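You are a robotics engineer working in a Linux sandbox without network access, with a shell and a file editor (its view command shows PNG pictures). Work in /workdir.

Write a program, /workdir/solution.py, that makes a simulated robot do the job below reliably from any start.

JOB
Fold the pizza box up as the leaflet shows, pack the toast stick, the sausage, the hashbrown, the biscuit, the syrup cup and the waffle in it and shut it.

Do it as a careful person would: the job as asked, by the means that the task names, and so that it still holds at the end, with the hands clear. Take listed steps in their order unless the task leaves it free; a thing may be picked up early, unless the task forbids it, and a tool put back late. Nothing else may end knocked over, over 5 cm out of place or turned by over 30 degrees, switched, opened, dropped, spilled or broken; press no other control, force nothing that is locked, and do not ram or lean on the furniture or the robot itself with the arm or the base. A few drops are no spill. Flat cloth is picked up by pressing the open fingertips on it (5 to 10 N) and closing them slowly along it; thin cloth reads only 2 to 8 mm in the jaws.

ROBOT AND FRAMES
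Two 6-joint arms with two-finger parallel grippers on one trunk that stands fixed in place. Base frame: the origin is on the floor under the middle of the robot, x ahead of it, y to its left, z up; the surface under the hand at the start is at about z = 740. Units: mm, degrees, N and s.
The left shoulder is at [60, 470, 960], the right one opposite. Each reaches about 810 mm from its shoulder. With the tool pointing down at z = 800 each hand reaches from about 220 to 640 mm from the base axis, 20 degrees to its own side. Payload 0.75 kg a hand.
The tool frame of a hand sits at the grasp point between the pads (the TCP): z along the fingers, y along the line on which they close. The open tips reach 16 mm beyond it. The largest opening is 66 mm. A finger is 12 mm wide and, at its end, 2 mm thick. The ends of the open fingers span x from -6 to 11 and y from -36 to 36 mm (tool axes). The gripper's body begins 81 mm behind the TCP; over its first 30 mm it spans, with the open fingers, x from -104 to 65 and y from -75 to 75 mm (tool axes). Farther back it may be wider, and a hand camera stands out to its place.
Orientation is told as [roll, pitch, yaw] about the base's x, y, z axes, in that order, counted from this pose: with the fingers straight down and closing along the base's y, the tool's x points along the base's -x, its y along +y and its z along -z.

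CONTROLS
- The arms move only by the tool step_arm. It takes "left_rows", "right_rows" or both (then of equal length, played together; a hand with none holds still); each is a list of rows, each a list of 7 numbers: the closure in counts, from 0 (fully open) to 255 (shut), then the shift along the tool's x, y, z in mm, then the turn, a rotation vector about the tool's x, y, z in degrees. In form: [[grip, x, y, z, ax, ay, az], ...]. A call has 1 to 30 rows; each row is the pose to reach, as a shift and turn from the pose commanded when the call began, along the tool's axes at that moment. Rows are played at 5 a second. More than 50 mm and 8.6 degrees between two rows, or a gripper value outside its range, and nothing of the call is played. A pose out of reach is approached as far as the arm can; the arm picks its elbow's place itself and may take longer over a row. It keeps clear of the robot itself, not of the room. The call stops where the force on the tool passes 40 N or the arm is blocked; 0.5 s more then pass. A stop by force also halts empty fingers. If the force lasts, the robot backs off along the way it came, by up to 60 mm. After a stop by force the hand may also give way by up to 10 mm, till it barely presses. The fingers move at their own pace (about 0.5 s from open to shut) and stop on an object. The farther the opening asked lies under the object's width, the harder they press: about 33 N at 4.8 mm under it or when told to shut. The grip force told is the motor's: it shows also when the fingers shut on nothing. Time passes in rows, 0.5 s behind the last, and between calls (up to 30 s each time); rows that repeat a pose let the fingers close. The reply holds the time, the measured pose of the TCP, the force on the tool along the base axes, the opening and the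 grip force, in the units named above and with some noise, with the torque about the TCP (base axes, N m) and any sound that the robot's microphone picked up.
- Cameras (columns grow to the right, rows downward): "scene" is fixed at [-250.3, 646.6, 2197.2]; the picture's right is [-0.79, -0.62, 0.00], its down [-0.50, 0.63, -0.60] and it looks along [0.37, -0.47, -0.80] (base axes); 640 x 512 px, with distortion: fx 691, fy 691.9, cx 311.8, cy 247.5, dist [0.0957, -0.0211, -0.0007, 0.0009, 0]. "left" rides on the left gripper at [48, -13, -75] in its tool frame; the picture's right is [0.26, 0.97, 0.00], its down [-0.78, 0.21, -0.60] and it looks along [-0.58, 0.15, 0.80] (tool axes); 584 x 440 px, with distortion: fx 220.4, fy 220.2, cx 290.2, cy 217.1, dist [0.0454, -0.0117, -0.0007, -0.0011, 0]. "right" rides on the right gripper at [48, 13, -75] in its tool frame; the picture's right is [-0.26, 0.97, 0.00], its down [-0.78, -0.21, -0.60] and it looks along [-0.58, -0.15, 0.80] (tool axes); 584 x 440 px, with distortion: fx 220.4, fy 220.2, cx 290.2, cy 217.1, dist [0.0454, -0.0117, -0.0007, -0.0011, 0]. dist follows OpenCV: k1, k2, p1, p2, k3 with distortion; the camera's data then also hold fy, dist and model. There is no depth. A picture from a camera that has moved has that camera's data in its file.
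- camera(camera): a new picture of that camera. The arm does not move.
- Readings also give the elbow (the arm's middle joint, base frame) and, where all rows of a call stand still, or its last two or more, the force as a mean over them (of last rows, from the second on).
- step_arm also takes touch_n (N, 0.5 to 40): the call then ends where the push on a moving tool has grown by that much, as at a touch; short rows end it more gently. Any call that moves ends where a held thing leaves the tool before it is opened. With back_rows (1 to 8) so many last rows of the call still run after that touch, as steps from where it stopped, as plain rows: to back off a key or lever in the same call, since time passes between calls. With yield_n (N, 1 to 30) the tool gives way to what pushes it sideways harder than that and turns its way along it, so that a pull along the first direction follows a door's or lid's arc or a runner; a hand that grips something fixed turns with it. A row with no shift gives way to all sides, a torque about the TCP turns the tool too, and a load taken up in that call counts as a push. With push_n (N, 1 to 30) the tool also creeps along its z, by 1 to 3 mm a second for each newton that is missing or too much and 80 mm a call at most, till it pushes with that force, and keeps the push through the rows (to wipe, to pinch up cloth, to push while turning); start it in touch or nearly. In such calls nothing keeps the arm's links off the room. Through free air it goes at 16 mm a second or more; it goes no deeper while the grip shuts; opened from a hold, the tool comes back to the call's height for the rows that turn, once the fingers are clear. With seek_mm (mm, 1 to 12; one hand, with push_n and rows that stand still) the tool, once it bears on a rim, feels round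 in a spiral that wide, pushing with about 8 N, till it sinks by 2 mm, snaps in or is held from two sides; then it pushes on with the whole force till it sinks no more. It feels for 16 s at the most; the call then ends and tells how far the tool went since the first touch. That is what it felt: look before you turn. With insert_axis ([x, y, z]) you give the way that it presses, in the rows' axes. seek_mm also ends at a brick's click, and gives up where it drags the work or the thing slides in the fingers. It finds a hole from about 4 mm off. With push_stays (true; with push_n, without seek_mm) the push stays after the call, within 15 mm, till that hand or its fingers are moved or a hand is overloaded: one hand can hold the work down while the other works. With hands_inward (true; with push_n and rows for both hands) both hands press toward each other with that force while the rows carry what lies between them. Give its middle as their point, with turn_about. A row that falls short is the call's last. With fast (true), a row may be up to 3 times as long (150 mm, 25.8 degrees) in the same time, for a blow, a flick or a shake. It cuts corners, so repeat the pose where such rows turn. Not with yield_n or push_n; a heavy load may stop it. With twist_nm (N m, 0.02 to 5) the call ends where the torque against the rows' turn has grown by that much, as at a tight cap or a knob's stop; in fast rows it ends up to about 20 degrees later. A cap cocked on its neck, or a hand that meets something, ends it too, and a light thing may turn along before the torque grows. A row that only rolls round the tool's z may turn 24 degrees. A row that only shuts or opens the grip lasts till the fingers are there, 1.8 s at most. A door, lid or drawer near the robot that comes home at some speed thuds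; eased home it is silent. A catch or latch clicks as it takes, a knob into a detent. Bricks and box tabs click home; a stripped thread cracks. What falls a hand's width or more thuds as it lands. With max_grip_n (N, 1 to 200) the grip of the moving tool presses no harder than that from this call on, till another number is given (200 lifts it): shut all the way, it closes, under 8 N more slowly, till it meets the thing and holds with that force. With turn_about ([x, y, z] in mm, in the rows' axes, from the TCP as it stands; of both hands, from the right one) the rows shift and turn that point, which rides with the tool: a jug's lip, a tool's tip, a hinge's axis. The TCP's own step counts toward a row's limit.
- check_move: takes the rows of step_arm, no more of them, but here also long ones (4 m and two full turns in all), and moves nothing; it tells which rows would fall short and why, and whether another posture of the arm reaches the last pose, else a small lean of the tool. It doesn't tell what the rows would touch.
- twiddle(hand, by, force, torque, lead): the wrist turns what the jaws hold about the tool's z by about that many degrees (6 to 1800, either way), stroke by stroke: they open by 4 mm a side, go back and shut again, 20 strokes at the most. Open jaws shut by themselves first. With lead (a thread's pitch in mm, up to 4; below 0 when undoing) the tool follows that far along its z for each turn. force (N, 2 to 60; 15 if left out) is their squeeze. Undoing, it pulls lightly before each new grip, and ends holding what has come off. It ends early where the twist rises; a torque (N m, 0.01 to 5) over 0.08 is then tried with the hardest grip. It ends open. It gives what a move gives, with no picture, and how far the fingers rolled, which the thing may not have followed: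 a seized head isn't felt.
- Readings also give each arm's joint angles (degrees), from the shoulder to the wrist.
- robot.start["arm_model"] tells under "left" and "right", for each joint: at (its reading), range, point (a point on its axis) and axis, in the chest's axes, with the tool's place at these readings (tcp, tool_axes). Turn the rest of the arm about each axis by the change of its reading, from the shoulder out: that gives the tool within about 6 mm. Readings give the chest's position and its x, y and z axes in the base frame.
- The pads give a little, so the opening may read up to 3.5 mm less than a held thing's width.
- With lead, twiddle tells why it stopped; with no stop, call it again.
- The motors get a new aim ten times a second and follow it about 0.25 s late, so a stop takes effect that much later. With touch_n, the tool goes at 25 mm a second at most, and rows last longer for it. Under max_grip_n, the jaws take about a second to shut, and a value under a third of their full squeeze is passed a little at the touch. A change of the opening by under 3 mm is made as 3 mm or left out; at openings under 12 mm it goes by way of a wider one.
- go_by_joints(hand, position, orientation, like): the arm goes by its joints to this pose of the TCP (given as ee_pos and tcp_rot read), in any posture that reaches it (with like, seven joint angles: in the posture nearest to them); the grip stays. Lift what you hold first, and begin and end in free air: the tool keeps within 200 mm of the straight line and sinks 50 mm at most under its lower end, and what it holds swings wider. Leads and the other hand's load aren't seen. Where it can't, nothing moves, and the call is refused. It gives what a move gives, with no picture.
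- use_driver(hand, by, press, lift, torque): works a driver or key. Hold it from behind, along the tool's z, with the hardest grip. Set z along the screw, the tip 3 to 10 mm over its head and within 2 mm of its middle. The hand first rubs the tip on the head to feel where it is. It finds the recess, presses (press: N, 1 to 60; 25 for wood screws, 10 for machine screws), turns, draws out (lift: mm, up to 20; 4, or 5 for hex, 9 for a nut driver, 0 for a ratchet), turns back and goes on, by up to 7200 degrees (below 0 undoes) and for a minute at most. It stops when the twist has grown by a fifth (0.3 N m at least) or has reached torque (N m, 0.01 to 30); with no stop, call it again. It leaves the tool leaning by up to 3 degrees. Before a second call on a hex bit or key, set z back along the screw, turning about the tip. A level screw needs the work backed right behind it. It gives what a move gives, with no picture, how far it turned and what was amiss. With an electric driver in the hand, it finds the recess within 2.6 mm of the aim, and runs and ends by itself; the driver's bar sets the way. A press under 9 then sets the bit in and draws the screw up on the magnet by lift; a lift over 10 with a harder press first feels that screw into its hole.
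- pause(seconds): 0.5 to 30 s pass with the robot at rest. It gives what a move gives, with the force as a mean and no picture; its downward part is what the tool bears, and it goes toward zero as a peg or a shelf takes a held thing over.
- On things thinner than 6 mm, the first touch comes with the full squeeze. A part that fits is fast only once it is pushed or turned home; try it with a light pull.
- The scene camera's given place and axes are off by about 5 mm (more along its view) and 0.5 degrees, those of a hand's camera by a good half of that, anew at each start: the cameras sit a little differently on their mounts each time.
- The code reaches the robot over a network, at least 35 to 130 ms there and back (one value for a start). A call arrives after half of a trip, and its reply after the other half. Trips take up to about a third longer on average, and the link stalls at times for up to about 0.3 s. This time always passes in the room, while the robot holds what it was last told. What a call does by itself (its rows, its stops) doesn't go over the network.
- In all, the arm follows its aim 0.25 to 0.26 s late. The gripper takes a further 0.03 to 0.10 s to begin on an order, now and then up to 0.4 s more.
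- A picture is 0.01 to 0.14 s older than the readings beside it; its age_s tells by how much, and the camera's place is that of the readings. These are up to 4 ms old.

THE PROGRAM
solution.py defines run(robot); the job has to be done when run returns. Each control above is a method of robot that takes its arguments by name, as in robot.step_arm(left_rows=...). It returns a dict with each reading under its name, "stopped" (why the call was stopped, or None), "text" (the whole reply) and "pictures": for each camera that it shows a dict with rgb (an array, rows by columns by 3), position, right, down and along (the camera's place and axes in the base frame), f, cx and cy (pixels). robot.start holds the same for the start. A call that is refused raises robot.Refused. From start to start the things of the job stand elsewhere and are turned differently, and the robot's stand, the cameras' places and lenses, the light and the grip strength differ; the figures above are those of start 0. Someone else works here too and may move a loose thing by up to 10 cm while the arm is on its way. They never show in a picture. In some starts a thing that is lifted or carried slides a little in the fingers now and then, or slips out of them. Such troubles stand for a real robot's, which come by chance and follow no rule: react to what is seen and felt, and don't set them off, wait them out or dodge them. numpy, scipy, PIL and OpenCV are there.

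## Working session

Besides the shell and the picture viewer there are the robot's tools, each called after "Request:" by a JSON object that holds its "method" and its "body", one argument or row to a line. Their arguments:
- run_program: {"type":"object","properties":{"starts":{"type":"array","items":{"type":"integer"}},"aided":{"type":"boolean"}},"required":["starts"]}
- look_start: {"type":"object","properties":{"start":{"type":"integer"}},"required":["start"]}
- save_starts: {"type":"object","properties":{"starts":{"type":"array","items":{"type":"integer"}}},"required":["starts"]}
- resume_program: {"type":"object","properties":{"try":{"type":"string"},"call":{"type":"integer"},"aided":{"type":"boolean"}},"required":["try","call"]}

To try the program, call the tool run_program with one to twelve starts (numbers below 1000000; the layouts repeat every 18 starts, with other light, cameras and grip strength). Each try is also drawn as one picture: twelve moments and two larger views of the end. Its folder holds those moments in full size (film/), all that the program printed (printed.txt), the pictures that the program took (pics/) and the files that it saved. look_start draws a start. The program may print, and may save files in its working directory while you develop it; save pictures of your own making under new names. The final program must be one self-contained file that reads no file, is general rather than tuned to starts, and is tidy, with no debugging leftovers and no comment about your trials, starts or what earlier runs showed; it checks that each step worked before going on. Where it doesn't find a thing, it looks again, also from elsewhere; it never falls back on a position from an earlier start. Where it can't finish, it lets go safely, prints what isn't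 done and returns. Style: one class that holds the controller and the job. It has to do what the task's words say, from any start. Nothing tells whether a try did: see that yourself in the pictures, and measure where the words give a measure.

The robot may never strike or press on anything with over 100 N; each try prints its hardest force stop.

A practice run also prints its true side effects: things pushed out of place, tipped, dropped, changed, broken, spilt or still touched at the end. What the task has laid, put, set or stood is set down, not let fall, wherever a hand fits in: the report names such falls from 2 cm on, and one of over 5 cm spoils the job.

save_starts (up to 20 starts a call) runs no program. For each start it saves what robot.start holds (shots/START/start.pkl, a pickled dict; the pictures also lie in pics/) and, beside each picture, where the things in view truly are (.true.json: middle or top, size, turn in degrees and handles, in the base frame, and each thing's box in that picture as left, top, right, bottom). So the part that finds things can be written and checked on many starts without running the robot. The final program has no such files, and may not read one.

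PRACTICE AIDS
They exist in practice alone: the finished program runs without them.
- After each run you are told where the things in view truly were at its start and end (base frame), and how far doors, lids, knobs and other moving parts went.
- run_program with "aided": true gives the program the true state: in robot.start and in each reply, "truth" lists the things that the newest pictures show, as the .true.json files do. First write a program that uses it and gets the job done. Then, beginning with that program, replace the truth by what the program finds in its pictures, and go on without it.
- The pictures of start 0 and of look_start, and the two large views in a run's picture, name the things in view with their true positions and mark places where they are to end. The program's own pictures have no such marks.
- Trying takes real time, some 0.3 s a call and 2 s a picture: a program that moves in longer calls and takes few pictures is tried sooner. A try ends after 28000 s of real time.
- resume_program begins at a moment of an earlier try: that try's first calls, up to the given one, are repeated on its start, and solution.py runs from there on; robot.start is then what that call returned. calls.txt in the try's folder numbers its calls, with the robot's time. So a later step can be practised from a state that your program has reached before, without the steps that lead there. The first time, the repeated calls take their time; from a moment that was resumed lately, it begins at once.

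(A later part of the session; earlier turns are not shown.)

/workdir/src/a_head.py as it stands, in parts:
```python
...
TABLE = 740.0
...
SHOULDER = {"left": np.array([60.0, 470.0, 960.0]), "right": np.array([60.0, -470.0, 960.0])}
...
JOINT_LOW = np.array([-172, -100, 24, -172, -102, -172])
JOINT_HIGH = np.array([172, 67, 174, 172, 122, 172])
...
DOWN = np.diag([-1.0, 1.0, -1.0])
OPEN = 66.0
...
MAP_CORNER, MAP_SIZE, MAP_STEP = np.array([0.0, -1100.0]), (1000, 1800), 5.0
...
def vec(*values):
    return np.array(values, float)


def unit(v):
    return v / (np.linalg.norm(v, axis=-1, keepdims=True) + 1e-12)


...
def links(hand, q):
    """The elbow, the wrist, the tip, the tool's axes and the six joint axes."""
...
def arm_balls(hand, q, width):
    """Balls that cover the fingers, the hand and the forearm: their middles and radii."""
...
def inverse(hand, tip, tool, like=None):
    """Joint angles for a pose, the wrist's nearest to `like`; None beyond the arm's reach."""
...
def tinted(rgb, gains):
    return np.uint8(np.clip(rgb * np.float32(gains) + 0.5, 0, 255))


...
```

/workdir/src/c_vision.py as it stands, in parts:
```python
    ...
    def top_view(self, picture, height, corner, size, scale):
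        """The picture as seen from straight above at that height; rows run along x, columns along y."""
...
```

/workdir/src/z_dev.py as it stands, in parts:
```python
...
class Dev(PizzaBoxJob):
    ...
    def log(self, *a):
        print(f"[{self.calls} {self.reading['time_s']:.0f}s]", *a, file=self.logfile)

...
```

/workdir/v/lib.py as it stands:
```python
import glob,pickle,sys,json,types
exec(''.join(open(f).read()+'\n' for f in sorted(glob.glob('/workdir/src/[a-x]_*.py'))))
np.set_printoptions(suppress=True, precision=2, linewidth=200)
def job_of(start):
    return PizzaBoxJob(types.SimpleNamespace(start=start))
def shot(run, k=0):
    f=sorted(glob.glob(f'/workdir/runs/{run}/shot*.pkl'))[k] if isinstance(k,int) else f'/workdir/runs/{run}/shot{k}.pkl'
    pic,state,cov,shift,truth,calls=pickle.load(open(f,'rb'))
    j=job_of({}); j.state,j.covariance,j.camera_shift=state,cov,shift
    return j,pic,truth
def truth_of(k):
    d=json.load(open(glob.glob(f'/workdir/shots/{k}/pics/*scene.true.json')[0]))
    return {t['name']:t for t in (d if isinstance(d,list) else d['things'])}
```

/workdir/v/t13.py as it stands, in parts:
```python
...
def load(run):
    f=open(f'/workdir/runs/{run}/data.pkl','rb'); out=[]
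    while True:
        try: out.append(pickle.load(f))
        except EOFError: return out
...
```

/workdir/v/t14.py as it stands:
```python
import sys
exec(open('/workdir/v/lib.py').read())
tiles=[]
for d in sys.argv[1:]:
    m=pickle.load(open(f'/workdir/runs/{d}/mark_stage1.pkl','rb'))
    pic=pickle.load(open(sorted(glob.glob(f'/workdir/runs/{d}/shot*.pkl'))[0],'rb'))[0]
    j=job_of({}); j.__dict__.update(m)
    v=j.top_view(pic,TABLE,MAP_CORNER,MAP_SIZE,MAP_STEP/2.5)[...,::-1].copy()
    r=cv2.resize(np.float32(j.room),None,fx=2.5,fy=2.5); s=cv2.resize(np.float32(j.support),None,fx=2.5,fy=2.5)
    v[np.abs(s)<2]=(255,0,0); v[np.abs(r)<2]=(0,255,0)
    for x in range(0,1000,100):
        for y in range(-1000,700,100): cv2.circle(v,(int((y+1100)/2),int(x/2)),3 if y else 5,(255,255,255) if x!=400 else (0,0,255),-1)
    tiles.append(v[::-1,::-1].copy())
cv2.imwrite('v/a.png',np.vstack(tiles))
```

```bash
cd /workdir; cat src/f_food.py; cat src/z_dev.py
```

```text
    # ------------------------------------------------------------------ finding the foods

    def solids(self, panels=CREASES, foods=()):
        """These panels and foods as slabs: axes, middles, sizes and corner radii."""
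        poses, slabs = panel_poses(self.state), []
        for name in panels:
            low, high = np.min(PANELS[name][3], 0), np.max(PANELS[name][3], 0)
            rotation, shift = poses[name]
            slabs.append((rotation, rotation @ vec(*(low + high) / 2, CARD / 2) + shift, vec(*high - low, CARD), 0))
        for name in foods:
            pose, (size, corner, *_) = self.things[name], THINGS[name]
            slabs.append((turn(Z * pose[3]), pose[:3] + Z * size[2] / 2, size, corner))
        return [np.array(part, float) for part in zip(*slabs)]

    def ground(self, place):
        """The height of what lies under a place: the box's floor, the board or the table."""
        if np.abs(self.local(vec(*place[:2], 0))[:2]).max() < 98:
            return TABLE + CARD
        board, size = self.things["board"], THINGS["board"].size
        return TABLE + size[2] * (outline_distance((vec(*place[:2], 0) - board[:3]) @ turn(Z * board[3]), size, 0) < 0)

    @staticmethod
    def colours(rgb, blur):
        """A picture's redness, yellowness and brightness."""
        red, green, blue = cv2.split(np.log(cv2.GaussianBlur(rgb.astype(np.float32), (0, 0), blur) + 8))
        return np.stack([red - green, green - blue, green], -1)

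    def match(self, name, picture, near, span):
        """The best match, within a span of a place, of a thing that lies at that place's height: score and pose."""
        (size, corner, tint, grain, glares), wood = THINGS[name], self.wood[picture["name"]]
        scale = 5.0 if name == "board" else 2.5 if span > 200 else 1.25
        half = int(np.hypot(*size[:2]) / 2 / scale) + 5
        origin = near[:2] - span - half * scale
        view = self.top_view(picture, near[2] + size[2] - (9 if name == "sausage" else 2), origin,
                             [2 * (span + half * scale)] * 2, scale)
        colours = np.minimum(self.colours(view, 1.6 / scale) - wood, VIVID)

        def likeness(colour, spread):
            return np.exp(-0.5 * (((colours - np.minimum(colour, VIVID)) / spread) ** 2).sum(-1))

        alike = (np.max([likeness(glazed(tint, wood, glare), (0.075, 0.2, 0.45)) for glare in glares], 0)
                 * (1 - likeness(0, (0.06, 0.09, 0.3))))
        rough = np.abs(self.colours(view, 1.2 / scale) - self.colours(view, 4 / scale))[..., 2]
        rough = cv2.GaussianBlur(rough, (0, 0), 6 / scale)[half:-half, half:-half]
        unlike = 0.25 * excess(np.abs(np.log((rough + 0.01) / (grain + 0.01))) - 0.45) * (name != "board")
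        grid = np.stack(np.meshgrid(*[np.arange(-half, half + 1) * scale] * 2, indexing="ij"), -1)
        best = (-np.inf,)
        for yaw in np.arange(0, symmetry(name), 3 if symmetry(name) > 15 else 15):
            distance = outline_distance(grid @ turn(Z * yaw)[:2, :2], size, corner)
            inside = np.clip(0.5 - distance / scale, 0, 1) * (distance > -28)
            rim = (distance > 1) & (distance < 5 + 2 * scale)
            score = cv2.matchTemplate(np.float32(alike), np.float32(inside / inside.sum() - rim / rim.sum()),
                                      cv2.TM_CCORR) - unlike
            row, column = np.unravel_index(score.argmax(), score.shape)
            best = max(best, (score.max(), yaw, row, column))
        score, yaw, row, column = best
        return score, vec(*origin + (vec(row, column) + half) * scale, near[2], yaw)

    def sight(self, name, picture, near, span):
        """Looks for a food in a picture, about a place; notes where it lies and tells whether it was seen."""
        score, pose = self.match(name, picture, vec(*near[:2], self.ground(near)), span)
        if pose[2] != self.ground(pose):
            score, pose = self.match(name, picture, vec(*pose[:2], self.ground(pose)), 25)
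        self.spotted(name, picture, score, pose)
        seen = score > max(0.2, *(self.match(other, picture, pose, 25)[0] for other in PACKING if other != name))
        if seen:
            self.things[name] = pose
        return seen

    def sight_closely(self, hand, name, near):
        """Looks for a food under a hand. Glare may hide it, so the hand also looks from a little aside."""
        tip, tool = forward(hand, self.aim[hand])
        inward = unit((SHOULDER[hand] - tip) * [1, 1, 0])
        for aside in (0 * Z, 45 * inward + 10 * Z, 25 * inward + 45 * np.cross(Z, inward) + 25 * Z):
            if aside.any():
                self.move(hand, (tip + aside, tool))
            if self.sight(name, self.shoot(hand), near, 125):
                return
        if not self.sight(name, self.shoot("scene"), near, 125):
            raise Failed(f"the {name} isn't where it was")

    def sight_tray(self, picture):
        """Finds the box as this picture's camera sees it; the foods in it go along."""
        inside = {name: (self.local(pose[:3]), pose[3] - self.state[BOX][2])
                  for name, pose in self.things.items() if name in PACKING and pose[2] == TABLE + CARD}
        self.forget(BOX, [6, 6, 2])
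        self.observe(picture, least=30)
        self.things.update({name: vec(*self.at(*place), yaw + self.state[BOX][2]) for name, (place, yaw) in inside.items()})

    def survey_foods(self, names):
        """Finds the board and these foods anywhere within reach: with the scene camera, else with the left hand's."""
        for hand in HANDS:
            self.park(hand)
        picture, middle = self.shoot("scene"), vec(470, 60, TABLE)
        self.sight_tray(picture)
        self.things["board"] = self.match("board", picture, middle, 370)[1]
        missing = [name for name in names if not self.sight(name, picture, middle, 450)]
        tray, board = self.at(0, 0, 0), self.things["board"][:3]
        for place in (tray, (tray + board) / 2, board):
            if missing:
                self.overlook(place)
                picture = self.shoot("left")
                missing = [name for name in missing if not self.sight(name, picture, place, 190)]
        if missing:
            raise Failed(f"the {missing[0]} can't be found")

    def overlook(self, place):
        """Brings the left hand's camera over a place, or as near to it as it gets."""
        radial = (place - SHOULDER["left"]) * [1, 1, 0]
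        tip = SHOULDER["left"] + unit(radial) * np.clip(np.linalg.norm(radial) + 15, 330, 625)
        heading = np.degrees(np.arctan2(radial[1], radial[0]))
        self.travel("left", vec(max(tip[0], BEAM + 90), tip[1], TABLE + 150),
                    turn(Z * heading) @ turn(Y * -16) @ DOWN, OPEN)

    # ------------------------------------------------------------------ packing

    @staticmethod
    def holding(name, pose, grip, height=0.0):
        """The hand's pose when it holds a food: turned about it, leaning along it and rolled across it."""
        (yaw, lean, roll), (_, width, thickness) = grip, THINGS[name].size
        tool = turn(Z * (pose[3] + yaw)) @ turn(X * roll) @ turn(Y * lean) @ DOWN
        lowest = 4 + abs(lean) / 14 + abs(tool[2, 1]) * width / 2
        return pose[:3] + Z * (thickness / 2 + height) + tool[:, 2] * (thickness / 2 - lowest) / -tool[2, 2], tool

    def grips(self, hand, name, pose, spare):
        """For each lean, a hand's cheapest grip on a food at a pose, with its cost. The jaws are that much
        wider than the food."""
        solids = self.solids(foods=[other for other in PACKING if other != name])
        width = THINGS[name].size[1]
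        rolls = np.array([0, 1, -1] if symmetry(name) > 15 else [0]) * min(350 / width, 13)

        def cost(grip):
            tip, tool = self.holding(name, pose, grip)
            strain = self.strain(hand, [(tip, tool), (vec(*tip[:2], CARRY + 4), tool)], alone=True)
            if strain == np.inf:
                return strain
            gap = clearance(*arm_balls(hand, inverse(hand, tip, tool), min(width + spare, OPEN)), solids)
            return strain / 2 + abs(grip[1]) / 4 + 35 * bool(grip[2]) + 6 * excess(2 - gap) + 15 * excess(-3 - gap)

        return {lean: min((cost(grip), grip) for grip in product(range(0, 360, symmetry(name)), [lean], rolls))
                for lean in (0, 12, -12, 22, -22, 32, -32, 40)}

    @staticmethod
    def core(name, pose):
        """Balls that fill a food at a pose: their middles and their radius."""
        length, width, height = THINGS[name].size
        return pose[:3] + Z * height / 2 + np.outer([-1, 0, 1], turn(Z * pose[3])[:, 0] * (length - width) / 2), width / 2

    def stopovers(self, name):
        """Free poses between the arms, where one can set a food down for the other."""
        length, width, _ = THINGS[name].size
        solids = self.solids(foods=[other for other in PACKING if other != name])
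        places = sorted(product(range(280, 600, 30), range(-240, 241, 30)),
                        key=lambda place: max(np.hypot(*(place - SHOULDER[hand][:2])) for hand in HANDS))
        found = []
        for place, yaw in product(places, range(0, symmetry(name), 45)):
            pose, axes = vec(*place, self.ground(place), yaw), turn(Z * yaw)
            corners = [pose[:3] + axes @ vec(a * (length / 2 + 4), b * (width / 2 + 14), 0) for a, b in product((1, -1), (1, -1))]
            firm = pose[2] > TABLE or min(on_map(self.room, np.array(corners)).min(), on_map(self.support, np.array(corners)).min() - 25) > 0
            if firm and all(self.ground(corner) == pose[2] for corner in corners) and clearance(*self.core(name, pose), solids) > 14:
                found.append(pose)
                if len(found) == 30:
                    break
        return found

    def slot(self, name):
        return vec(*self.at(*PACKING[name], CARD), self.state[BOX][2] + 90)

    def plan_transfer(self, name, waiting):
        """The cheapest way of bringing a food to its place, or to a stopover from which it can be brought there.
        There is none while another waiting food lies in that place."""
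        def grips(pose, spare):
            return {hand: self.grips(hand, name, pose, spare) for hand in HANDS}

        def best(takes, puts, goal):
            return min((Transfer(cost + puts[hand][lean][0], name, hand, grip, puts[hand][lean][1], goal)
                        for hand in HANDS for lean, (cost, grip) in takes[hand].items()), key=lambda plan: plan.cost)

        if any(clearance(*self.core(name, self.slot(name)), self.solids((), [other])) < 3 for other in waiting if other != name):
            return Transfer(np.inf, name, *[None] * 4)
        takes, puts = grips(self.things[name], 16), grips(self.slot(name), 7)
        plans = [best(takes, puts, self.slot(name))]
        if plans[0].cost > 40 + sum(min(cost for hand in HANDS for cost, _ in ways[hand].values()) for ways in (takes, puts)):
            for pose in self.stopovers(name):
                there = grips(pose, 16)
                first = best(takes, there, pose)
                plans.append(first._replace(cost=first.cost + 40 + best(there, puts, pose).cost))
        return min(plans, key=lambda plan: plan.cost)

    def next_transfer(self, names):
        """The plan for the first of these foods that is easy to pack, else for the easiest."""
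        plans = []
        for name in names:
            plans.append(self.plan_transfer(name, names))
            if plans[-1].cost < 190:
                break
        plan = min(plans, key=lambda plan: plan.cost)
        if plan.cost == np.inf:
            raise Failed(f"the {plan.name} is out of reach")
        return plan

    def pick_up(self, plan):
        """Takes a food, unless the hand's camera shows that it doesn't lie where the plan has it; tells which."""
        name, hand = plan.name, plan.hand
        expected, width = self.things[name], THINGS[name].size[1]
        tip, tool = self.holding(name, expected, plan.take)
        self.travel(hand, vec(*tip[:2], CARRY + 4), tool, OPEN, height=CARRY + 4)
        self.sight_closely(hand, name, expected)
        pose = self.things[name]
        pose[3] = expected[3] + wrap(pose[3] - expected[3], symmetry(name)) * (symmetry(name) > 15)
        holding = partial(self.holding, name, pose, plan.take)
        if np.linalg.norm(pose[:3] - expected[:3]) > 28 or abs(pose[3] - expected[3]) > 14 or not self.reaches(hand, *holding(), 1):
            return False
        self.move(hand, (*holding(45), min(width + 18, OPEN)), holding(26), speed=12)
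        self.settle(hand)
        self.move(hand, holding(), speed=7)
        self.settle(hand, tries=2)
        self.squeeze = 4.0
        self.grip(hand, 0, rows=6)
        self.tell("gripped " + name, hand)
        if abs(self.opening(hand) - width) > 8:
            raise Failed(f"the {name} isn't between the fingers")
        self.carrying = True
        return True

    def carry(self, hand, pose, name, grip):
        """Brings the food that a hand holds over a pose, sets it down there and rises."""
        holding = partial(self.holding, name, pose, grip)
        tip, tool = holding()
        self.travel(hand, vec(*tip[:2], CARRY), tool, height=CARRY)
        self.move(hand, holding(55), holding(30), speed=12)
        self.settle(hand)
        self.move(hand, holding(1.5), speed=6)
        self.settle(hand, tries=2)
        self.tell("lowered " + name, hand)
        self.carrying, self.things[name] = False, pose
        self.grip(hand, min(self.opening(hand) + 8, OPEN), rows=3)
        self.move(hand, holding(26), speed=7)
        self.move(hand, holding(55), (*holding(CARRY - pose[2]), OPEN), speed=15)

    def transfer(self, plan):
        """Carries a food to its place in the box or to a stopover, and sees where it has come to lie; tells
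        whether it was set down. On trouble, a food that is still held goes back to where it came from."""
        _, name, hand, take, put, goal = plan
        if np.array_equal(goal, self.slot(name)):
            tip, tool = self.holding(name, goal, put)
            self.travel(hand, vec(*tip[:2], CARRY + 25), tool, OPEN, height=CARRY + 25)
            with suppress(Failed):
                self.sight_tray(self.shoot(hand))
            goal = self.slot(name)
        if not self.pick_up(plan):
            return False
        origin = self.things[name]
        try:
            self.move(hand, self.holding(name, origin, take, 20), speed=7)
            self.carry(hand, goal, name, put)
        except Failed:
            if self.carrying and self.opening(hand) > THINGS[name].size[1] - 10:
                self.carry(hand, origin, name, take)
            raise
        finally:
            self.carrying = False
        self.sight_closely(hand, name, goal)
        return True

    def packed(self, name, tolerance):
        """Whether a food lies that near to its place, and clear of where the wings and the flap go."""
        pose, (size, corner, *_) = self.things[name], THINGS[name]
        axes = turn(Z * (pose[3] - self.state[BOX][2]))[:2, :2]
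        extent = np.abs(axes) @ (vec(*size[:2]) / 2 - corner) + corner
        return (np.linalg.norm(pose[:2] - self.slot(name)[:2]) < tolerance
                and np.all(np.abs(self.local(pose[:3])[:2] + [0, 8]) + extent < [84, 94]))

    def pack(self):
        """Packs the foods one by one. Before each, the box and the waiting foods are looked for anew."""
        tries, laid = dict.fromkeys(PACKING, 0), set()

        def waiting():
            return [name for name in PACKING if name not in laid or not self.packed(name, 10 if tries[name] < 4 else 25)]

        def pack_next():
            self.survey_foods(waiting())
            if waiting():
                plan = self.next_transfer(waiting())
                self.log("plan", round(plan.cost), plan.name, plan.hand, vec(*plan.take), vec(*plan.put), self.local(plan.goal[:3]))
                tries[plan.name] += 1
                laid.discard(plan.name)
                if self.transfer(plan):
                    laid.add(plan.name)
            if not waiting():
                self.park("right")
                self.overlook(self.at(0, 0, 0))
                picture = self.shoot("left")
                self.sight_tray(picture)
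                for name in PACKING:
                    self.sight(name, picture, self.things[name], 30)

        while waiting():
            if max(tries[name] for name in waiting()) > 6:
                raise Failed(f"the {max(waiting(), key=tries.get)} isn't packed")
            self.attempt(pack_next, tries=4)

import pickle, traceback, time
PEEK = True
np.set_printoptions(suppress=True, precision=1, linewidth=220)
NAMES = {"pizza box front wall": "front", "pizza box wall top": "top", "pizza box inner wall": "inner",
         "pizza box back wall": "back", "pizza box lid": "lid", "pizza box lid flap": "flap"}
for a_, b_ in (("left", "far"), ("right", "near")):
    NAMES.update({f"pizza box {a_} side": b_, f"pizza box {a_} front ear": b_ + " front ear",
                  f"pizza box {a_} back ear": b_ + " back ear", f"pizza box {a_} lid wing": b_ + " wing"})
SHORT = {n: "".join(w[0] for w in n.split()).upper() if " " in n else n for n in CREASES}


def overlay(job, picture, path):
    im = picture["rgb"].copy()
    k = 2
    im = cv2.resize(im, None, fx=k, fy=k, interpolation=cv2.INTER_CUBIC)
    eye, axes = job.camera_pose(picture)
    pts = job.edge_points(job.state, EDGE_PLACE + Z * 1.5)
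    ah = (pts - eye) @ axes
    ok = (np.hypot(ah[:, 0], ah[:, 1]) < 1.9 * ah[:, 2]) & ~job.hidden(eye, pts, job.state)
    for u in job.project(picture, pts)[ok]:
        if np.abs(u).max() < 2000:
            cv2.circle(im, tuple(np.round((u + .5) * k - .5).astype(int)), 1, (255, 0, 0), -1)
    cv2.imwrite(path, im[..., ::-1])


class Dev(PizzaBoxJob):
    def __init__(self, robot, resume=None):
        super().__init__(robot)
        self.calls, self.truth, self.shots = 0, {}, 0
        if resume:
            marks = [pickle.load(open(path, "rb")) for path in resume]
            self.__dict__.update(min(marks, key=lambda m: abs(m["reading"]["time_s"] - robot.start.get("time_s", 0))
                                     + np.abs(vec(*m["reading"]["right_ee_pos"]) - robot.start.get("right_ee_pos", 0)).sum()))
            self.reading = robot.start if "left_ee_pos" in robot.start else self.reading
        self.robot = robot
        self.take_truth(robot.start)
        self.logfile = open("log.txt", "w", buffering=1)

    def take_truth(self, reply):
        for t in reply.get("truth", []):
            self.truth[t["name"]] = dict(t, call=self.calls)

    def log(self, *a):
        print(f"[{self.calls} {self.reading['time_s']:.0f}s]", *a, file=self.logfile)

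    def call(self, control, **arguments):
        reply = super().call(control, **arguments)
        self.calls += 1
        self.take_truth(reply)
        if control == "step_arm":
            self.datafile = getattr(self, "datafile", None) or open("data.pkl", "wb")
            pickle.dump(({k: v for k, v in reply.items() if k.startswith(("left", "right", "time"))}, arguments, dict(self.command),
                         dict(self.aim), dict(self.force), dict(self.trend), self.state[:12].copy()), self.datafile); self.datafile.flush()
        extra = [l for l in reply["text"].split("\n") if not l.startswith(("left", "right", "chest", "time", "taken", "stops so far"))]
        if extra:
            self.log("NOTE", extra)
        return reply

    def shoot(self, name):
        picture = super().shoot(name)
        self.shots += 1
        self.last_picture = picture
        pickle.dump((picture, self.state.copy(), self.covariance.copy(), self.camera_shift, dict(self.truth), self.calls),
                    open(f"shot{self.calls:04d}.pkl", "wb"))
        return picture

    def mark(self, name):
        d = {k: v for k, v in self.__dict__.items() if k not in ("robot", "logfile", "datafile", "send", "hook", "last_picture", "outside_")}
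        pickle.dump(d, open(f"mark_{name}.pkl", "wb"))
        self.log("MARK", name, "call", self.calls)

    def hook(self, *a):
        pass

    def angles(self):
        return {NAMES[n]: t["now"] for n, t in self.truth.items() if n in NAMES and t["call"] == self.calls}

    def true_box(self):
        t = self.truth["pizza box"]
        return vec(*t["centre"][:2], wrap(t["yaw"] - 180))

    def tell(self, label, hand="right"):
        p, r = self.pose(hand)
        t = self.truth.get("pizza box")
        self.log(label, "tip", self.local(p), "err", self.local(p) - self.local(forward(hand, self.aim[hand])[0]),
                 "w", self.reading[hand + "_width"], "gf", self.reading[hand + "_gripper_force"],
                 "F", vec(*self.reading[hand + "_contact_force"]) @ turn(Z * self.state[BOX][2]),
                 "box", t and (*map(int, t["centre"]), int(wrap(t["yaw"] - 180)), t["tilt"]),
                 " ".join(f"{SHORT[n]}={a:.0f}" for n, a in self.angles().items() if abs(a) > 0.7))

    def peek(self, label, camera="right"):
        if PEEK and not self.angles():
            self.snap(camera, label.replace(" ", "_"))
        self.tell(label)

    def sync(self, camera="scene"):
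        """dev: take box pose and folds from the truth"""
        if camera: self.shoot(camera)
        a = self.angles()
        for n, v in a.items():
            self.state[FOLD[n]] = v
        s = self.state.copy(); s[BOX] = self.true_box()
        self.state[BOX] = s[BOX] + vec(0, -3, -0.6)
        self.log("sync", self.state[BOX], {SHORT[n]: round(v) for n, v in a.items() if abs(v) > 1})

    def observe(self, picture, *a, **k):
        if getattr(self, "cheat", False):
            for n, t in self.truth.items():
                if n in NAMES:
                    i = FOLD[NAMES[n]]
                    self.state[i] = t["now"]; self.covariance[i, :] = self.covariance[:, i] = 0; self.covariance[i, i] = 0.5
        return super().observe(picture, *a, **k)

    def seen(self, picture, fit):
        keep, self.state = self.state, fit.state
        overlay(self, picture, f"ov_{self.calls:04d}_look.png")
        sd = np.sqrt(np.diag(fit.covariance))
        self.log("look", picture["name"], f"{fit.right}/{fit.wrong}", "d", self.state[BOX] - self.true_box() if self.truth else self.state[BOX],
                 " ".join(f"{SHORT[n]}={self.state[FOLD[n]]:.0f}~{sd[FOLD[n]]:.0f}/{self.angles().get(n, np.nan):.0f}" for n in CREASES
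                          if sd[FOLD[n]] > 5 or np.sqrt(self.covariance[FOLD[n], FOLD[n]]) > 5 or abs(self.angles().get(n, self.state[FOLD[n]]) - self.state[FOLD[n]]) > 3))
        self.state = keep

    def spotted(self, name, picture, score, pose):
        t = self.truth.get(name)
        self.log("spot", name, picture["name"], f"{score:.2f}", "at", self.local(pose[:3]), int(wrap(pose[3] - self.state[BOX][2], 180)),
                 *(("err", pose[:2] - t["centre"][:2], round(pose[2] - t["foot_top_z"][0], 1), int(wrap(pose[3] - t["yaw"], symmetry(name))), "tilt", t["tilt"], "" if t["call"] == self.calls else "old") if t else ()))

    def snap(self, camera, name=None):
        picture = self.shoot(camera)
        keep = self.state.copy()
        for n, a in self.angles().items():
            self.state[FOLD[n]] = a
        overlay(self, picture, f"ov_{self.calls:04d}_{name or camera}.png")
        self.state = keep
        return picture


def run(robot):
    job = Dev(robot, RESUME)
    try:
        experiment(job)
    except Exception:
        job.log(traceback.format_exc())
        print(traceback.format_exc()[-120:])
    job.mark("end")


def slow(j, every=1):
    """dev: log every few rows"""
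    def send(batch, send=j.send):
        n = send(batch[:every])
        h = next(iter(batch[0]))
        p, r = j.pose(h); w = j.reading[h + "_width"]; t = j.truth["pizza box"]
        j.log("   row", j.local(p - r[:, 1] * w / 2), j.local(p + r[:, 1] * w / 2), "w", w, "cmd %.1f" % batch[n - 1][h][2], "gf", j.reading[h + "_gripper_force"],
              "F", vec(*j.reading[h + "_contact_force"]) @ turn(Z * j.state[BOX][2]), t["centre"], t["tilt"],
              " ".join(f"{SHORT[n]}={a:.0f}" for n, a in j.angles().items() if abs(a) > 0.7))
        return n
    j.send = send
```

```bash
cd /workdir; cat > v/t24.py <<'E'
exec(open('/workdir/v/lib.py').read())
cams=[(-250,646,2197),(-40,305,1598),(-440,-890,1614),(274,105,1822),(-352,-1101,2162),(74,734,1760),(108,-665,2118),(412,-515,1821),(150,-250,1850),(-18,-482,2138)]
pts=np.array([(x,y,TABLE) for x in range(240,620,20) for y in range(-760,360,20)],float)
def hid(hand,tip,cam):
    q=inverse(hand,vec(*tip),DOWN)
    if q is None or (np.minimum(q-JOINT_LOW,JOINT_HIGH-q)).min()<4: return None
    el,wr,_,_,_=links(hand,q); m,rad=arm_balls(hand,q,OPEN)
    m=np.vstack([m,np.linspace(SHOULDER[hand],el,6),np.linspace(wr,vec(*tip)+Z*100,3)]); rad=np.r_[rad,np.full(9,50)]
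    ray=unit(pts-cam); d=m-cam
    off=np.linalg.norm(d[None]-(ray@d.T)[...,None]*ray[:,None],axis=2)
    return (off<rad).any(1)
S={'left':(335,107,1012),'right':(369,-194,1027)}; P={'left':(290,470,1000),'right':(190,-700,1060)}
def both(l,r,cam):
    a,b=hid('left',l,cam),hid('right',r,cam)
    return None if a is None or b is None else a|b
print('two',[round(100*(both(S['left'],S['right'],vec(*c))&both(P['left'],P['right'],vec(*c))).mean(),1) for c in cams])
for l in [(290,470,1000),(220,620,1060)]:
  for r in [(420,-700,950),(500,-470,900),(450,-300,850),(330,-200,820),(250,-150,900),(230,-280,1100),(520,-560,900),(400,-850,950)]:
    if both(l,r,vec(*cams[0])) is None: print(l,r,'no'); continue
    print(l,r,[round(100*(both(S['left'],S['right'],vec(*c))&both(P['left'],P['right'],vec(*c))&both(l,r,vec(*c))).mean(),1) for c in cams])
E
python3 v/t24.py; python3 v/t14.py 077_start229 077_start225
```

```text
two [np.float64(0.8), np.float64(0.0), np.float64(15.9), np.float64(0.0), np.float64(7.0), np.float64(0.3), np.float64(0.0), np.float64(0.0), np.float64(0.0), np.float64(0.0)]
(290, 470, 1000) (420, -700, 950) [np.float64(0.8), np.float64(0.0), np.float64(5.5), np.float64(0.0), np.float64(0.4), np.float64(0.3), np.float64(0.0), np.float64(0.0), np.float64(0.0), np.float64(0.0)]
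(290, 470, 1000) (500, -470, 900) [np.float64(0.8), np.float64(0.0), np.float64(7.5), np.float64(0.0), np.float64(1.6), np.float64(0.3), np.float64(0.0), np.float64(0.0), np.float64(0.0), np.float64(0.0)]
(290, 470, 1000) (450, -300, 850) [np.float64(0.8), np.float64(0.0), np.float64(11.3), np.float64(0.0), np.float64(4.0), np.float64(0.3), np.float64(0.0), np.float64(0.0), np.float64(0.0), np.float64(0.0)]
(290, 470, 1000) (330, -200, 820) [np.float64(0.8), np.float64(0.0), np.float64(15.9), np.float64(0.0), np.float64(6.9), np.float64(0.3), np.float64(0.0), np.float64(0.0), np.float64(0.0), np.float64(0.0)]
(290, 470, 1000) (250, -150, 900) [np.float64(0.8), np.float64(0.0), np.float64(15.7), np.float64(0.0), np.float64(5.5), np.float64(0.3), np.float64(0.0), np.float64(0.0), np.float64(0.0), np.float64(0.0)]
(290, 470, 1000) (230, -280, 1100) [np.float64(0.8), np.float64(0.0), np.float64(15.9), np.float64(0.0), np.float64(5.7), np.float64(0.3), np.float64(0.0), np.float64(0.0), np.float64(0.0), np.float64(0.0)]
(290, 470, 1000) (520, -560, 900) [np.float64(0.8), np.float64(0.0), np.float64(5.3), np.float64(0.0), np.float64(0.5), np.float64(0.3), np.float64(0.0), np.float64(0.0), np.float64(0.0), np.float64(0.0)]
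(290, 470, 1000) (400, -850, 950) [np.float64(0.8), np.float64(0.0), np.float64(3.3), np.float64(0.0), np.float64(0.0), np.float64(0.3), np.float64(0.0), np.float64(0.0), np.float64(0.0), np.float64(0.0)]
(220, 620, 1060) (420, -700, 950) [np.float64(0.5), np.float64(0.0), np.float64(5.5), np.float64(0.0), np.float64(0.4), np.float64(0.0), np.float64(0.0), np.float64(0.0), np.float64(0.0), np.float64(0.0)]
(220, 620, 1060) (500, -470, 900) [np.float64(0.5), np.float64(0.0), np.float64(7.5), np.float64(0.0), np.float64(1.6), np.float64(0.0), np.float64(0.0), np.float64(0.0), np.float64(0.0), np.float64(0.0)]
(220, 620, 1060) (450, -300, 850) [np.float64(0.5), np.float64(0.0), np.float64(11.3), np.float64(0.0), np.float64(4.0), np.float64(0.0), np.float64(0.0), np.float64(0.0), np.float64(0.0), np.float64(0.0)]
(220, 620, 1060) (330, -200, 820) [np.float64(0.5), np.float64(0.0), np.float64(15.9), np.float64(0.0), np.float64(6.9), np.float64(0.0), np.float64(0.0), np.float64(0.0), np.float64(0.0), np.float64(0.0)]
(220, 620, 1060) (250, -150, 900) [np.float64(0.5), np.float64(0.0), np.float64(15.7), np.float64(0.0), np.float64(5.5), np.float64(0.0), np.float64(0.0), np.float64(0.0), np.float64(0.0), np.float64(0.0)]
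(220, 620, 1060) (230, -280, 1100) [np.float64(0.5), np.float64(0.0), np.float64(15.9), np.float64(0.0), np.float64(5.7), np.float64(0.0), np.float64(0.0), np.float64(0.0), np.float64(0.0), np.float64(0.0)]
(220, 620, 1060) (520, -560, 900) [np.float64(0.5), np.float64(0.0), np.float64(5.3), np.float64(0.0), np.float64(0.5), np.float64(0.0), np.float64(0.0), np.float64(0.0), np.float64(0.0), np.float64(0.0)]
(220, 620, 1060) (400, -850, 950) [np.float64(0.5), np.float64(0.0), np.float64(3.3), np.float64(0.0), np.float64(0.0), np.float64(0.0), np.float64(0.0), np.float64(0.0), np.float64(0.0), np.float64(0.0)]
```

View /workdir/v/a.png

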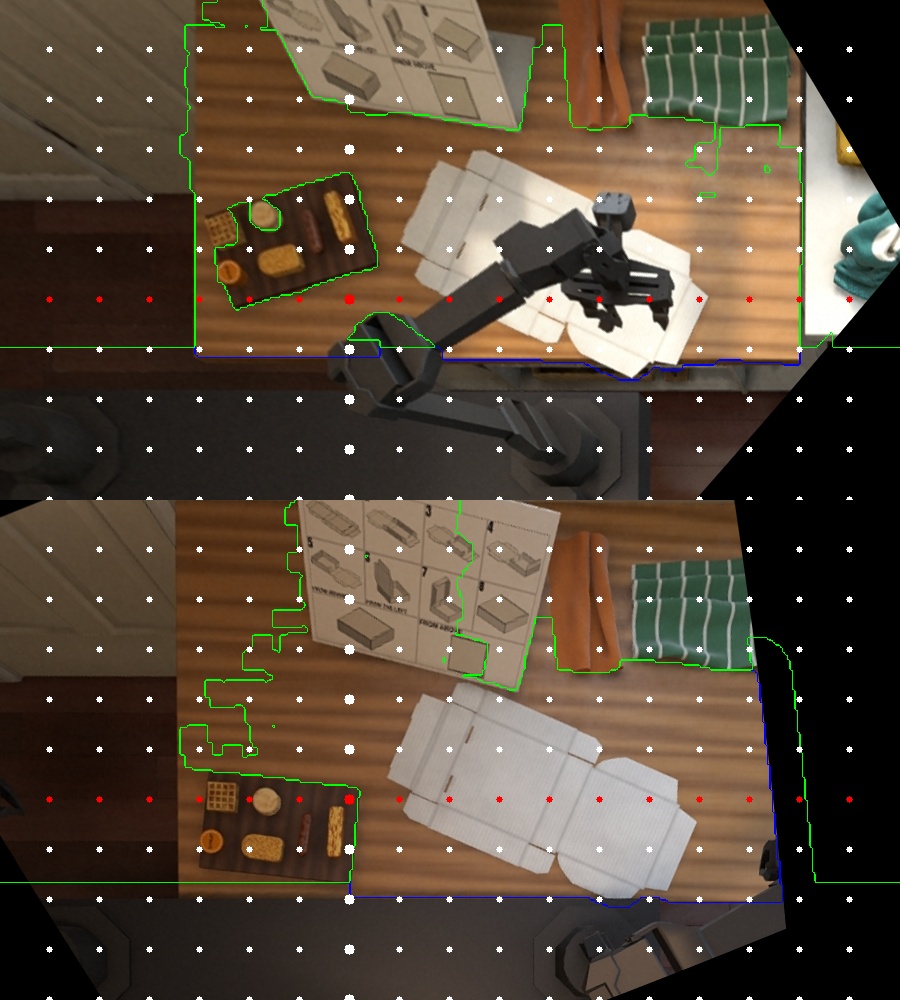

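```bash
cd /workdir; grep -E 'place|front -?1|RETRY' runs/077_start225/log.txt | cut -c1-150 | tail -22; cat > v/t25.py <<'E'
import sys
exec(open('/workdir/v/lib.py').read())
tiles=[]
for d in sys.argv[1:]:
    m=pickle.load(open(f'/workdir/runs/{d}/mark_stage1.pkl','rb'))
    pic=pickle.load(open(sorted(glob.glob(f'/workdir/runs/{d}/shot*.pkl'))[0],'rb'))[0]
    pic['rgb']=tinted(pic['rgb'],m['gains']['scene'])
    j=job_of({}); j.__dict__.update(m)
    v=j.top_view(pic,TABLE,MAP_CORNER,MAP_SIZE,MAP_STEP)
    red, green, blue = cv2.split(cv2.GaussianBlur(v.astype(np.float32), (0, 0), 0.7) + 8)
    w=np.log(red/blue); h=np.log(red/green)
    a=cv2.applyColorMap(np.uint8(np.clip(w/1.0,0,1)*255),cv2.COLORMAP_JET); b=cv2.applyColorMap(np.uint8(np.clip(h/0.5,0,1)*255),cv2.COLORMAP_JET)
    tiles.append(np.hstack([x[::-1,::-1] for x in (v[...,::-1],a,b)]))
cv2.imwrite('v/a.png',np.vstack(tiles))
E
python3 v/t25.py 077_start229 077_start225 077_start224 077_start226 077_start227
```

```text
[174 386s] place [ -48. -204.   42.] 26 0 now 78 room 20
[180 406s] place [0. 0. 0.] 1 1 now 1 room 19
[243 518s] RETRY fold_easiest the arm stopped short: stopped in row 2 (right hand): the force on the tool passed its limit at 45 N (the readings are f
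[247 526s] place [0. 0. 0.] 16 16 now 16 room 2
[263 554s] place [0. 0. 0.] 0 0 now 0 room -6
[269 570s] place [-84. 240. -24.] 122 96 now 728 room 84
[275 588s] place [ 0. 72. -6.] 73 40 now 99 room 19
[281 604s] place [0. 0. 0.] 40 40 now 40 room 18
[293 631s] front 1 0 5.359155271698524
[346 717s] RETRY close_front the arm stopped short: stopped in row 6 (right hand): the force on the tool passed its limit at 40 N (the readings are fr
[353 734s] place [0. 0. 0.] 51 51 now 51 room 94
[354 741s] front -1 4 10.330683088161281
[360 756s] RETRY close_front the left hand can't reach [346. -69. 827.]
[368 775s] place [0. 0. 0.] 51 51 now 51 room 94
[369 781s] front -1 4 10.247945257177403
[376 798s] RETRY close_front the left hand can't reach [346. -69. 827.]
[384 817s] place [0. 0. 0.] 51 51 now 51 room 94
[385 823s] front -1 4 10.227909087601779
[395 844s] RETRY close_front the left hand can't reach [346. -69. 827.]
[403 863s] place [0. 0. 0.] 51 51 now 51 room 94
[404 869s] front -1 4 10.261730100005902
[411 886s] RETRY close_front the left hand can't reach [346. -69. 827.]
```

View /workdir/v/a.png

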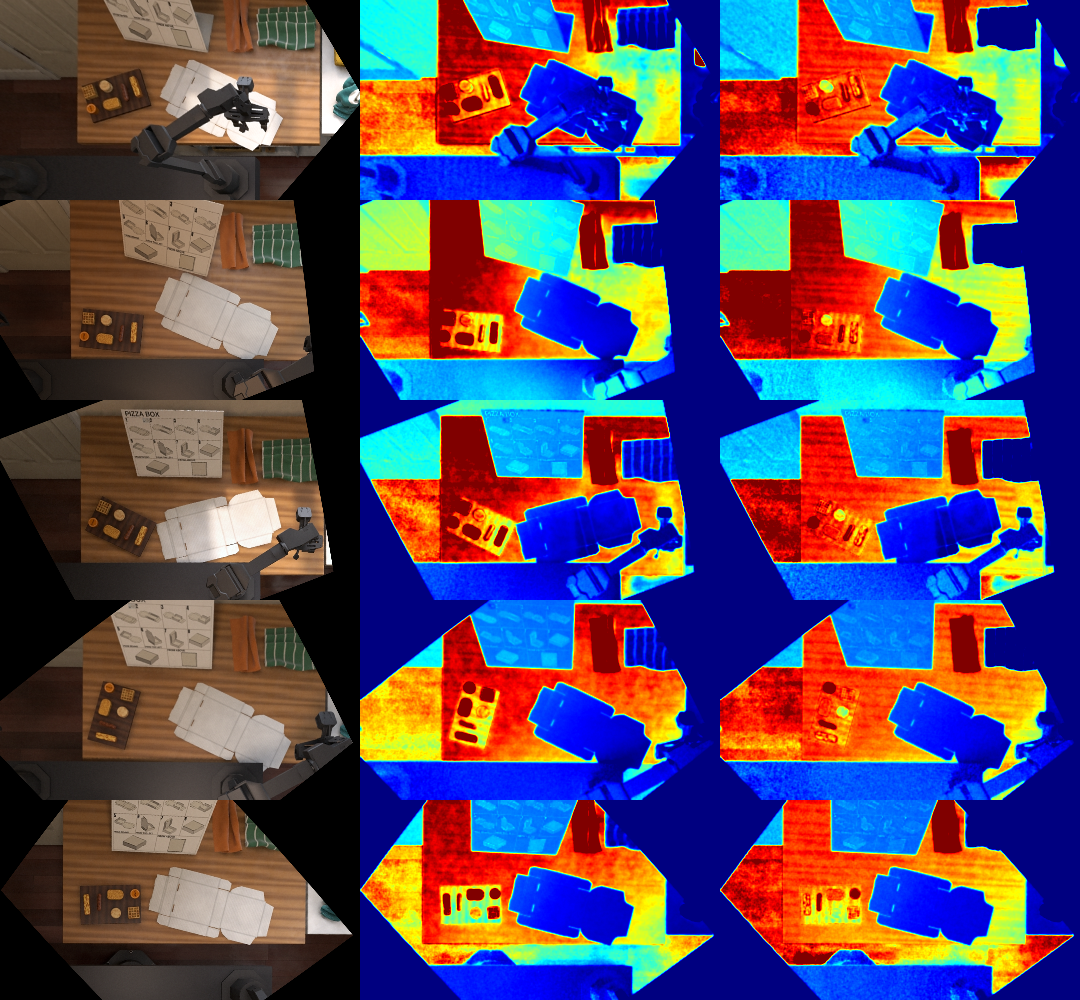

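```bash
cd /workdir; python3 v/t23.py; cat v/mockall.py | head -90; cat v/sub.py
```

```text
left (290, 470, 1000) [4, 0, 0, 0, 0, 22, 0, 0, 0, 0]
left (190, 700, 1060) [1, 0, 0, 0, 0, 0, 0, 0, 0, 0]
left (220, 620, 1060) [1, 0, 0, 0, 0, 3, 0, 0, 0, 0]
left (250, 470, 1150) [8, 0, 0, 0, 0, 38, 0, 0, 0, 0]
left (230, 280, 1100) [22, 13, 0, 0, 0, 40, 0, 0, 0, 0]
left (60, 760, 1060) [1, 0, 0, 0, 0, 0, 0, 0, 0, 0]
right (190, -700, 1060) [0, 0, 24, 0, 36, 0, 0, 0, 0, 0]
right (290, -470, 1000) [0, 0, 28, 0, 24, 0, 12, 5, 4, 14]
right (60, -760, 1060) [0, 0, 25, 0, 26, 0, 0, 0, 0, 0]
right (330, -700, 1000) [0, 0, 18, 0, 26, 0, 3, 0, 0, 1]
right (230, -280, 1100) [0, 0, 21, 2, 25, 0, 14, 1, 15, 18]
right (-100, -700, 1060) [0, 0, 51, 0, 10, 0, 0, 0, 0, 0]
right (420, -700, 950) [0, 0, 16, 0, 19, 0, 6, 0, 0, 2]
"""Dry run of the whole job on the saved layouts. usage: mockall.py '[layouts]'"""
import sys,os,types,pickle,random,io,contextlib
os.makedirs('/tmp/mock',exist_ok=True)
src=open('/workdir/v/mock.py').read()
exec(open('/workdir/v/g5.py').read().split("if __name__")[0]); layout_=layout
LAY={k:layout(k) for k in eval(sys.argv[1])}
os.chdir('/tmp/mock')
exec(open('/workdir/solution.py').read())
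exec(src[src.index('class Mock'):src.index('m=pickle.load')])
class M(Mock):
    def survey_right(self): pass
    def mark(self,n): self.log('MARK',n); self.notes.append((n,self.state[BOX].copy()))
    def sight(self,*a): return True
    def pack(self): pickle.dump(self.state,open(f'state{k}.pkl','wb')) if len(sys.argv)>2 else super().pack()
    def shift(self,*a): self.shifts+=1; super().shift(*a)
    def match(self,name,*a): return 0.5,self.things[name].copy()
    def log(self,*a):
        super().log(*a)
        if a[0] in('front','pin tray','wing','shut','RETRY','plan'): self.out.append(a)
for k,l in LAY.items():
    random.seed(k)
    st=pickle.load(open(f'/workdir/shots/{k}/start.pkl','rb'))
    j=M(types.SimpleNamespace(start=st,Refused=KeyboardInterrupt)); j.logfile=open(f'log{k}.txt','w',buffering=1); j.notes=[]; j.out=[]; j.shifts=0
    j.state,j.room,j.support,j.things=l.state,l.room,l.support,l.things; j.truth={}
    for h in HANDS: j.anchor(h)
    j.play({h:j.track(h,[(PARKED[h],DOWN)],45) for h in HANDS})
    try: j.run()
    except Exception: print(traceback.format_exc()[-300:])
    def d(n,y):
        b=dict(j.notes).get(n)
        return '-' if b is None else f"{b.astype(int)} {np.linalg.norm(b[:2]+turn(Z*b[2])[:2,1]*y-SHOULDER['left'][:2]):.0f}"
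    print(k,'t',int(j.reading['time_s']),'shifts',j.shifts,'front',d('ready',101),'back',d('stage7',101),
          *[f"{a[0]}:{' '.join(str(round(x)) if isinstance(x,float) and x<1e9 else str(x) for x in a[1:])}" for a in j.out if a[0] in ('front','RETRY')][:3],'|',*[f"{a[2][:2]}{a[3][0].upper()}{a[1]}" for a in j.out if a[0]=='plan'],flush=True)
def sub(path, pairs):
    path='/workdir/src/'+path
    s=open(path).read()
    for a,b in pairs:
        if isinstance(a,tuple):
            i=s.index(a[0]); k=s.index(a[1],i) if a[1] else len(s); s=s[:i]+b+s[k:]
        else:
            assert s.count(a)==1,(path,a,s.count(a)); s=s.replace(a,b)
    open(path,'w').write(s)
```

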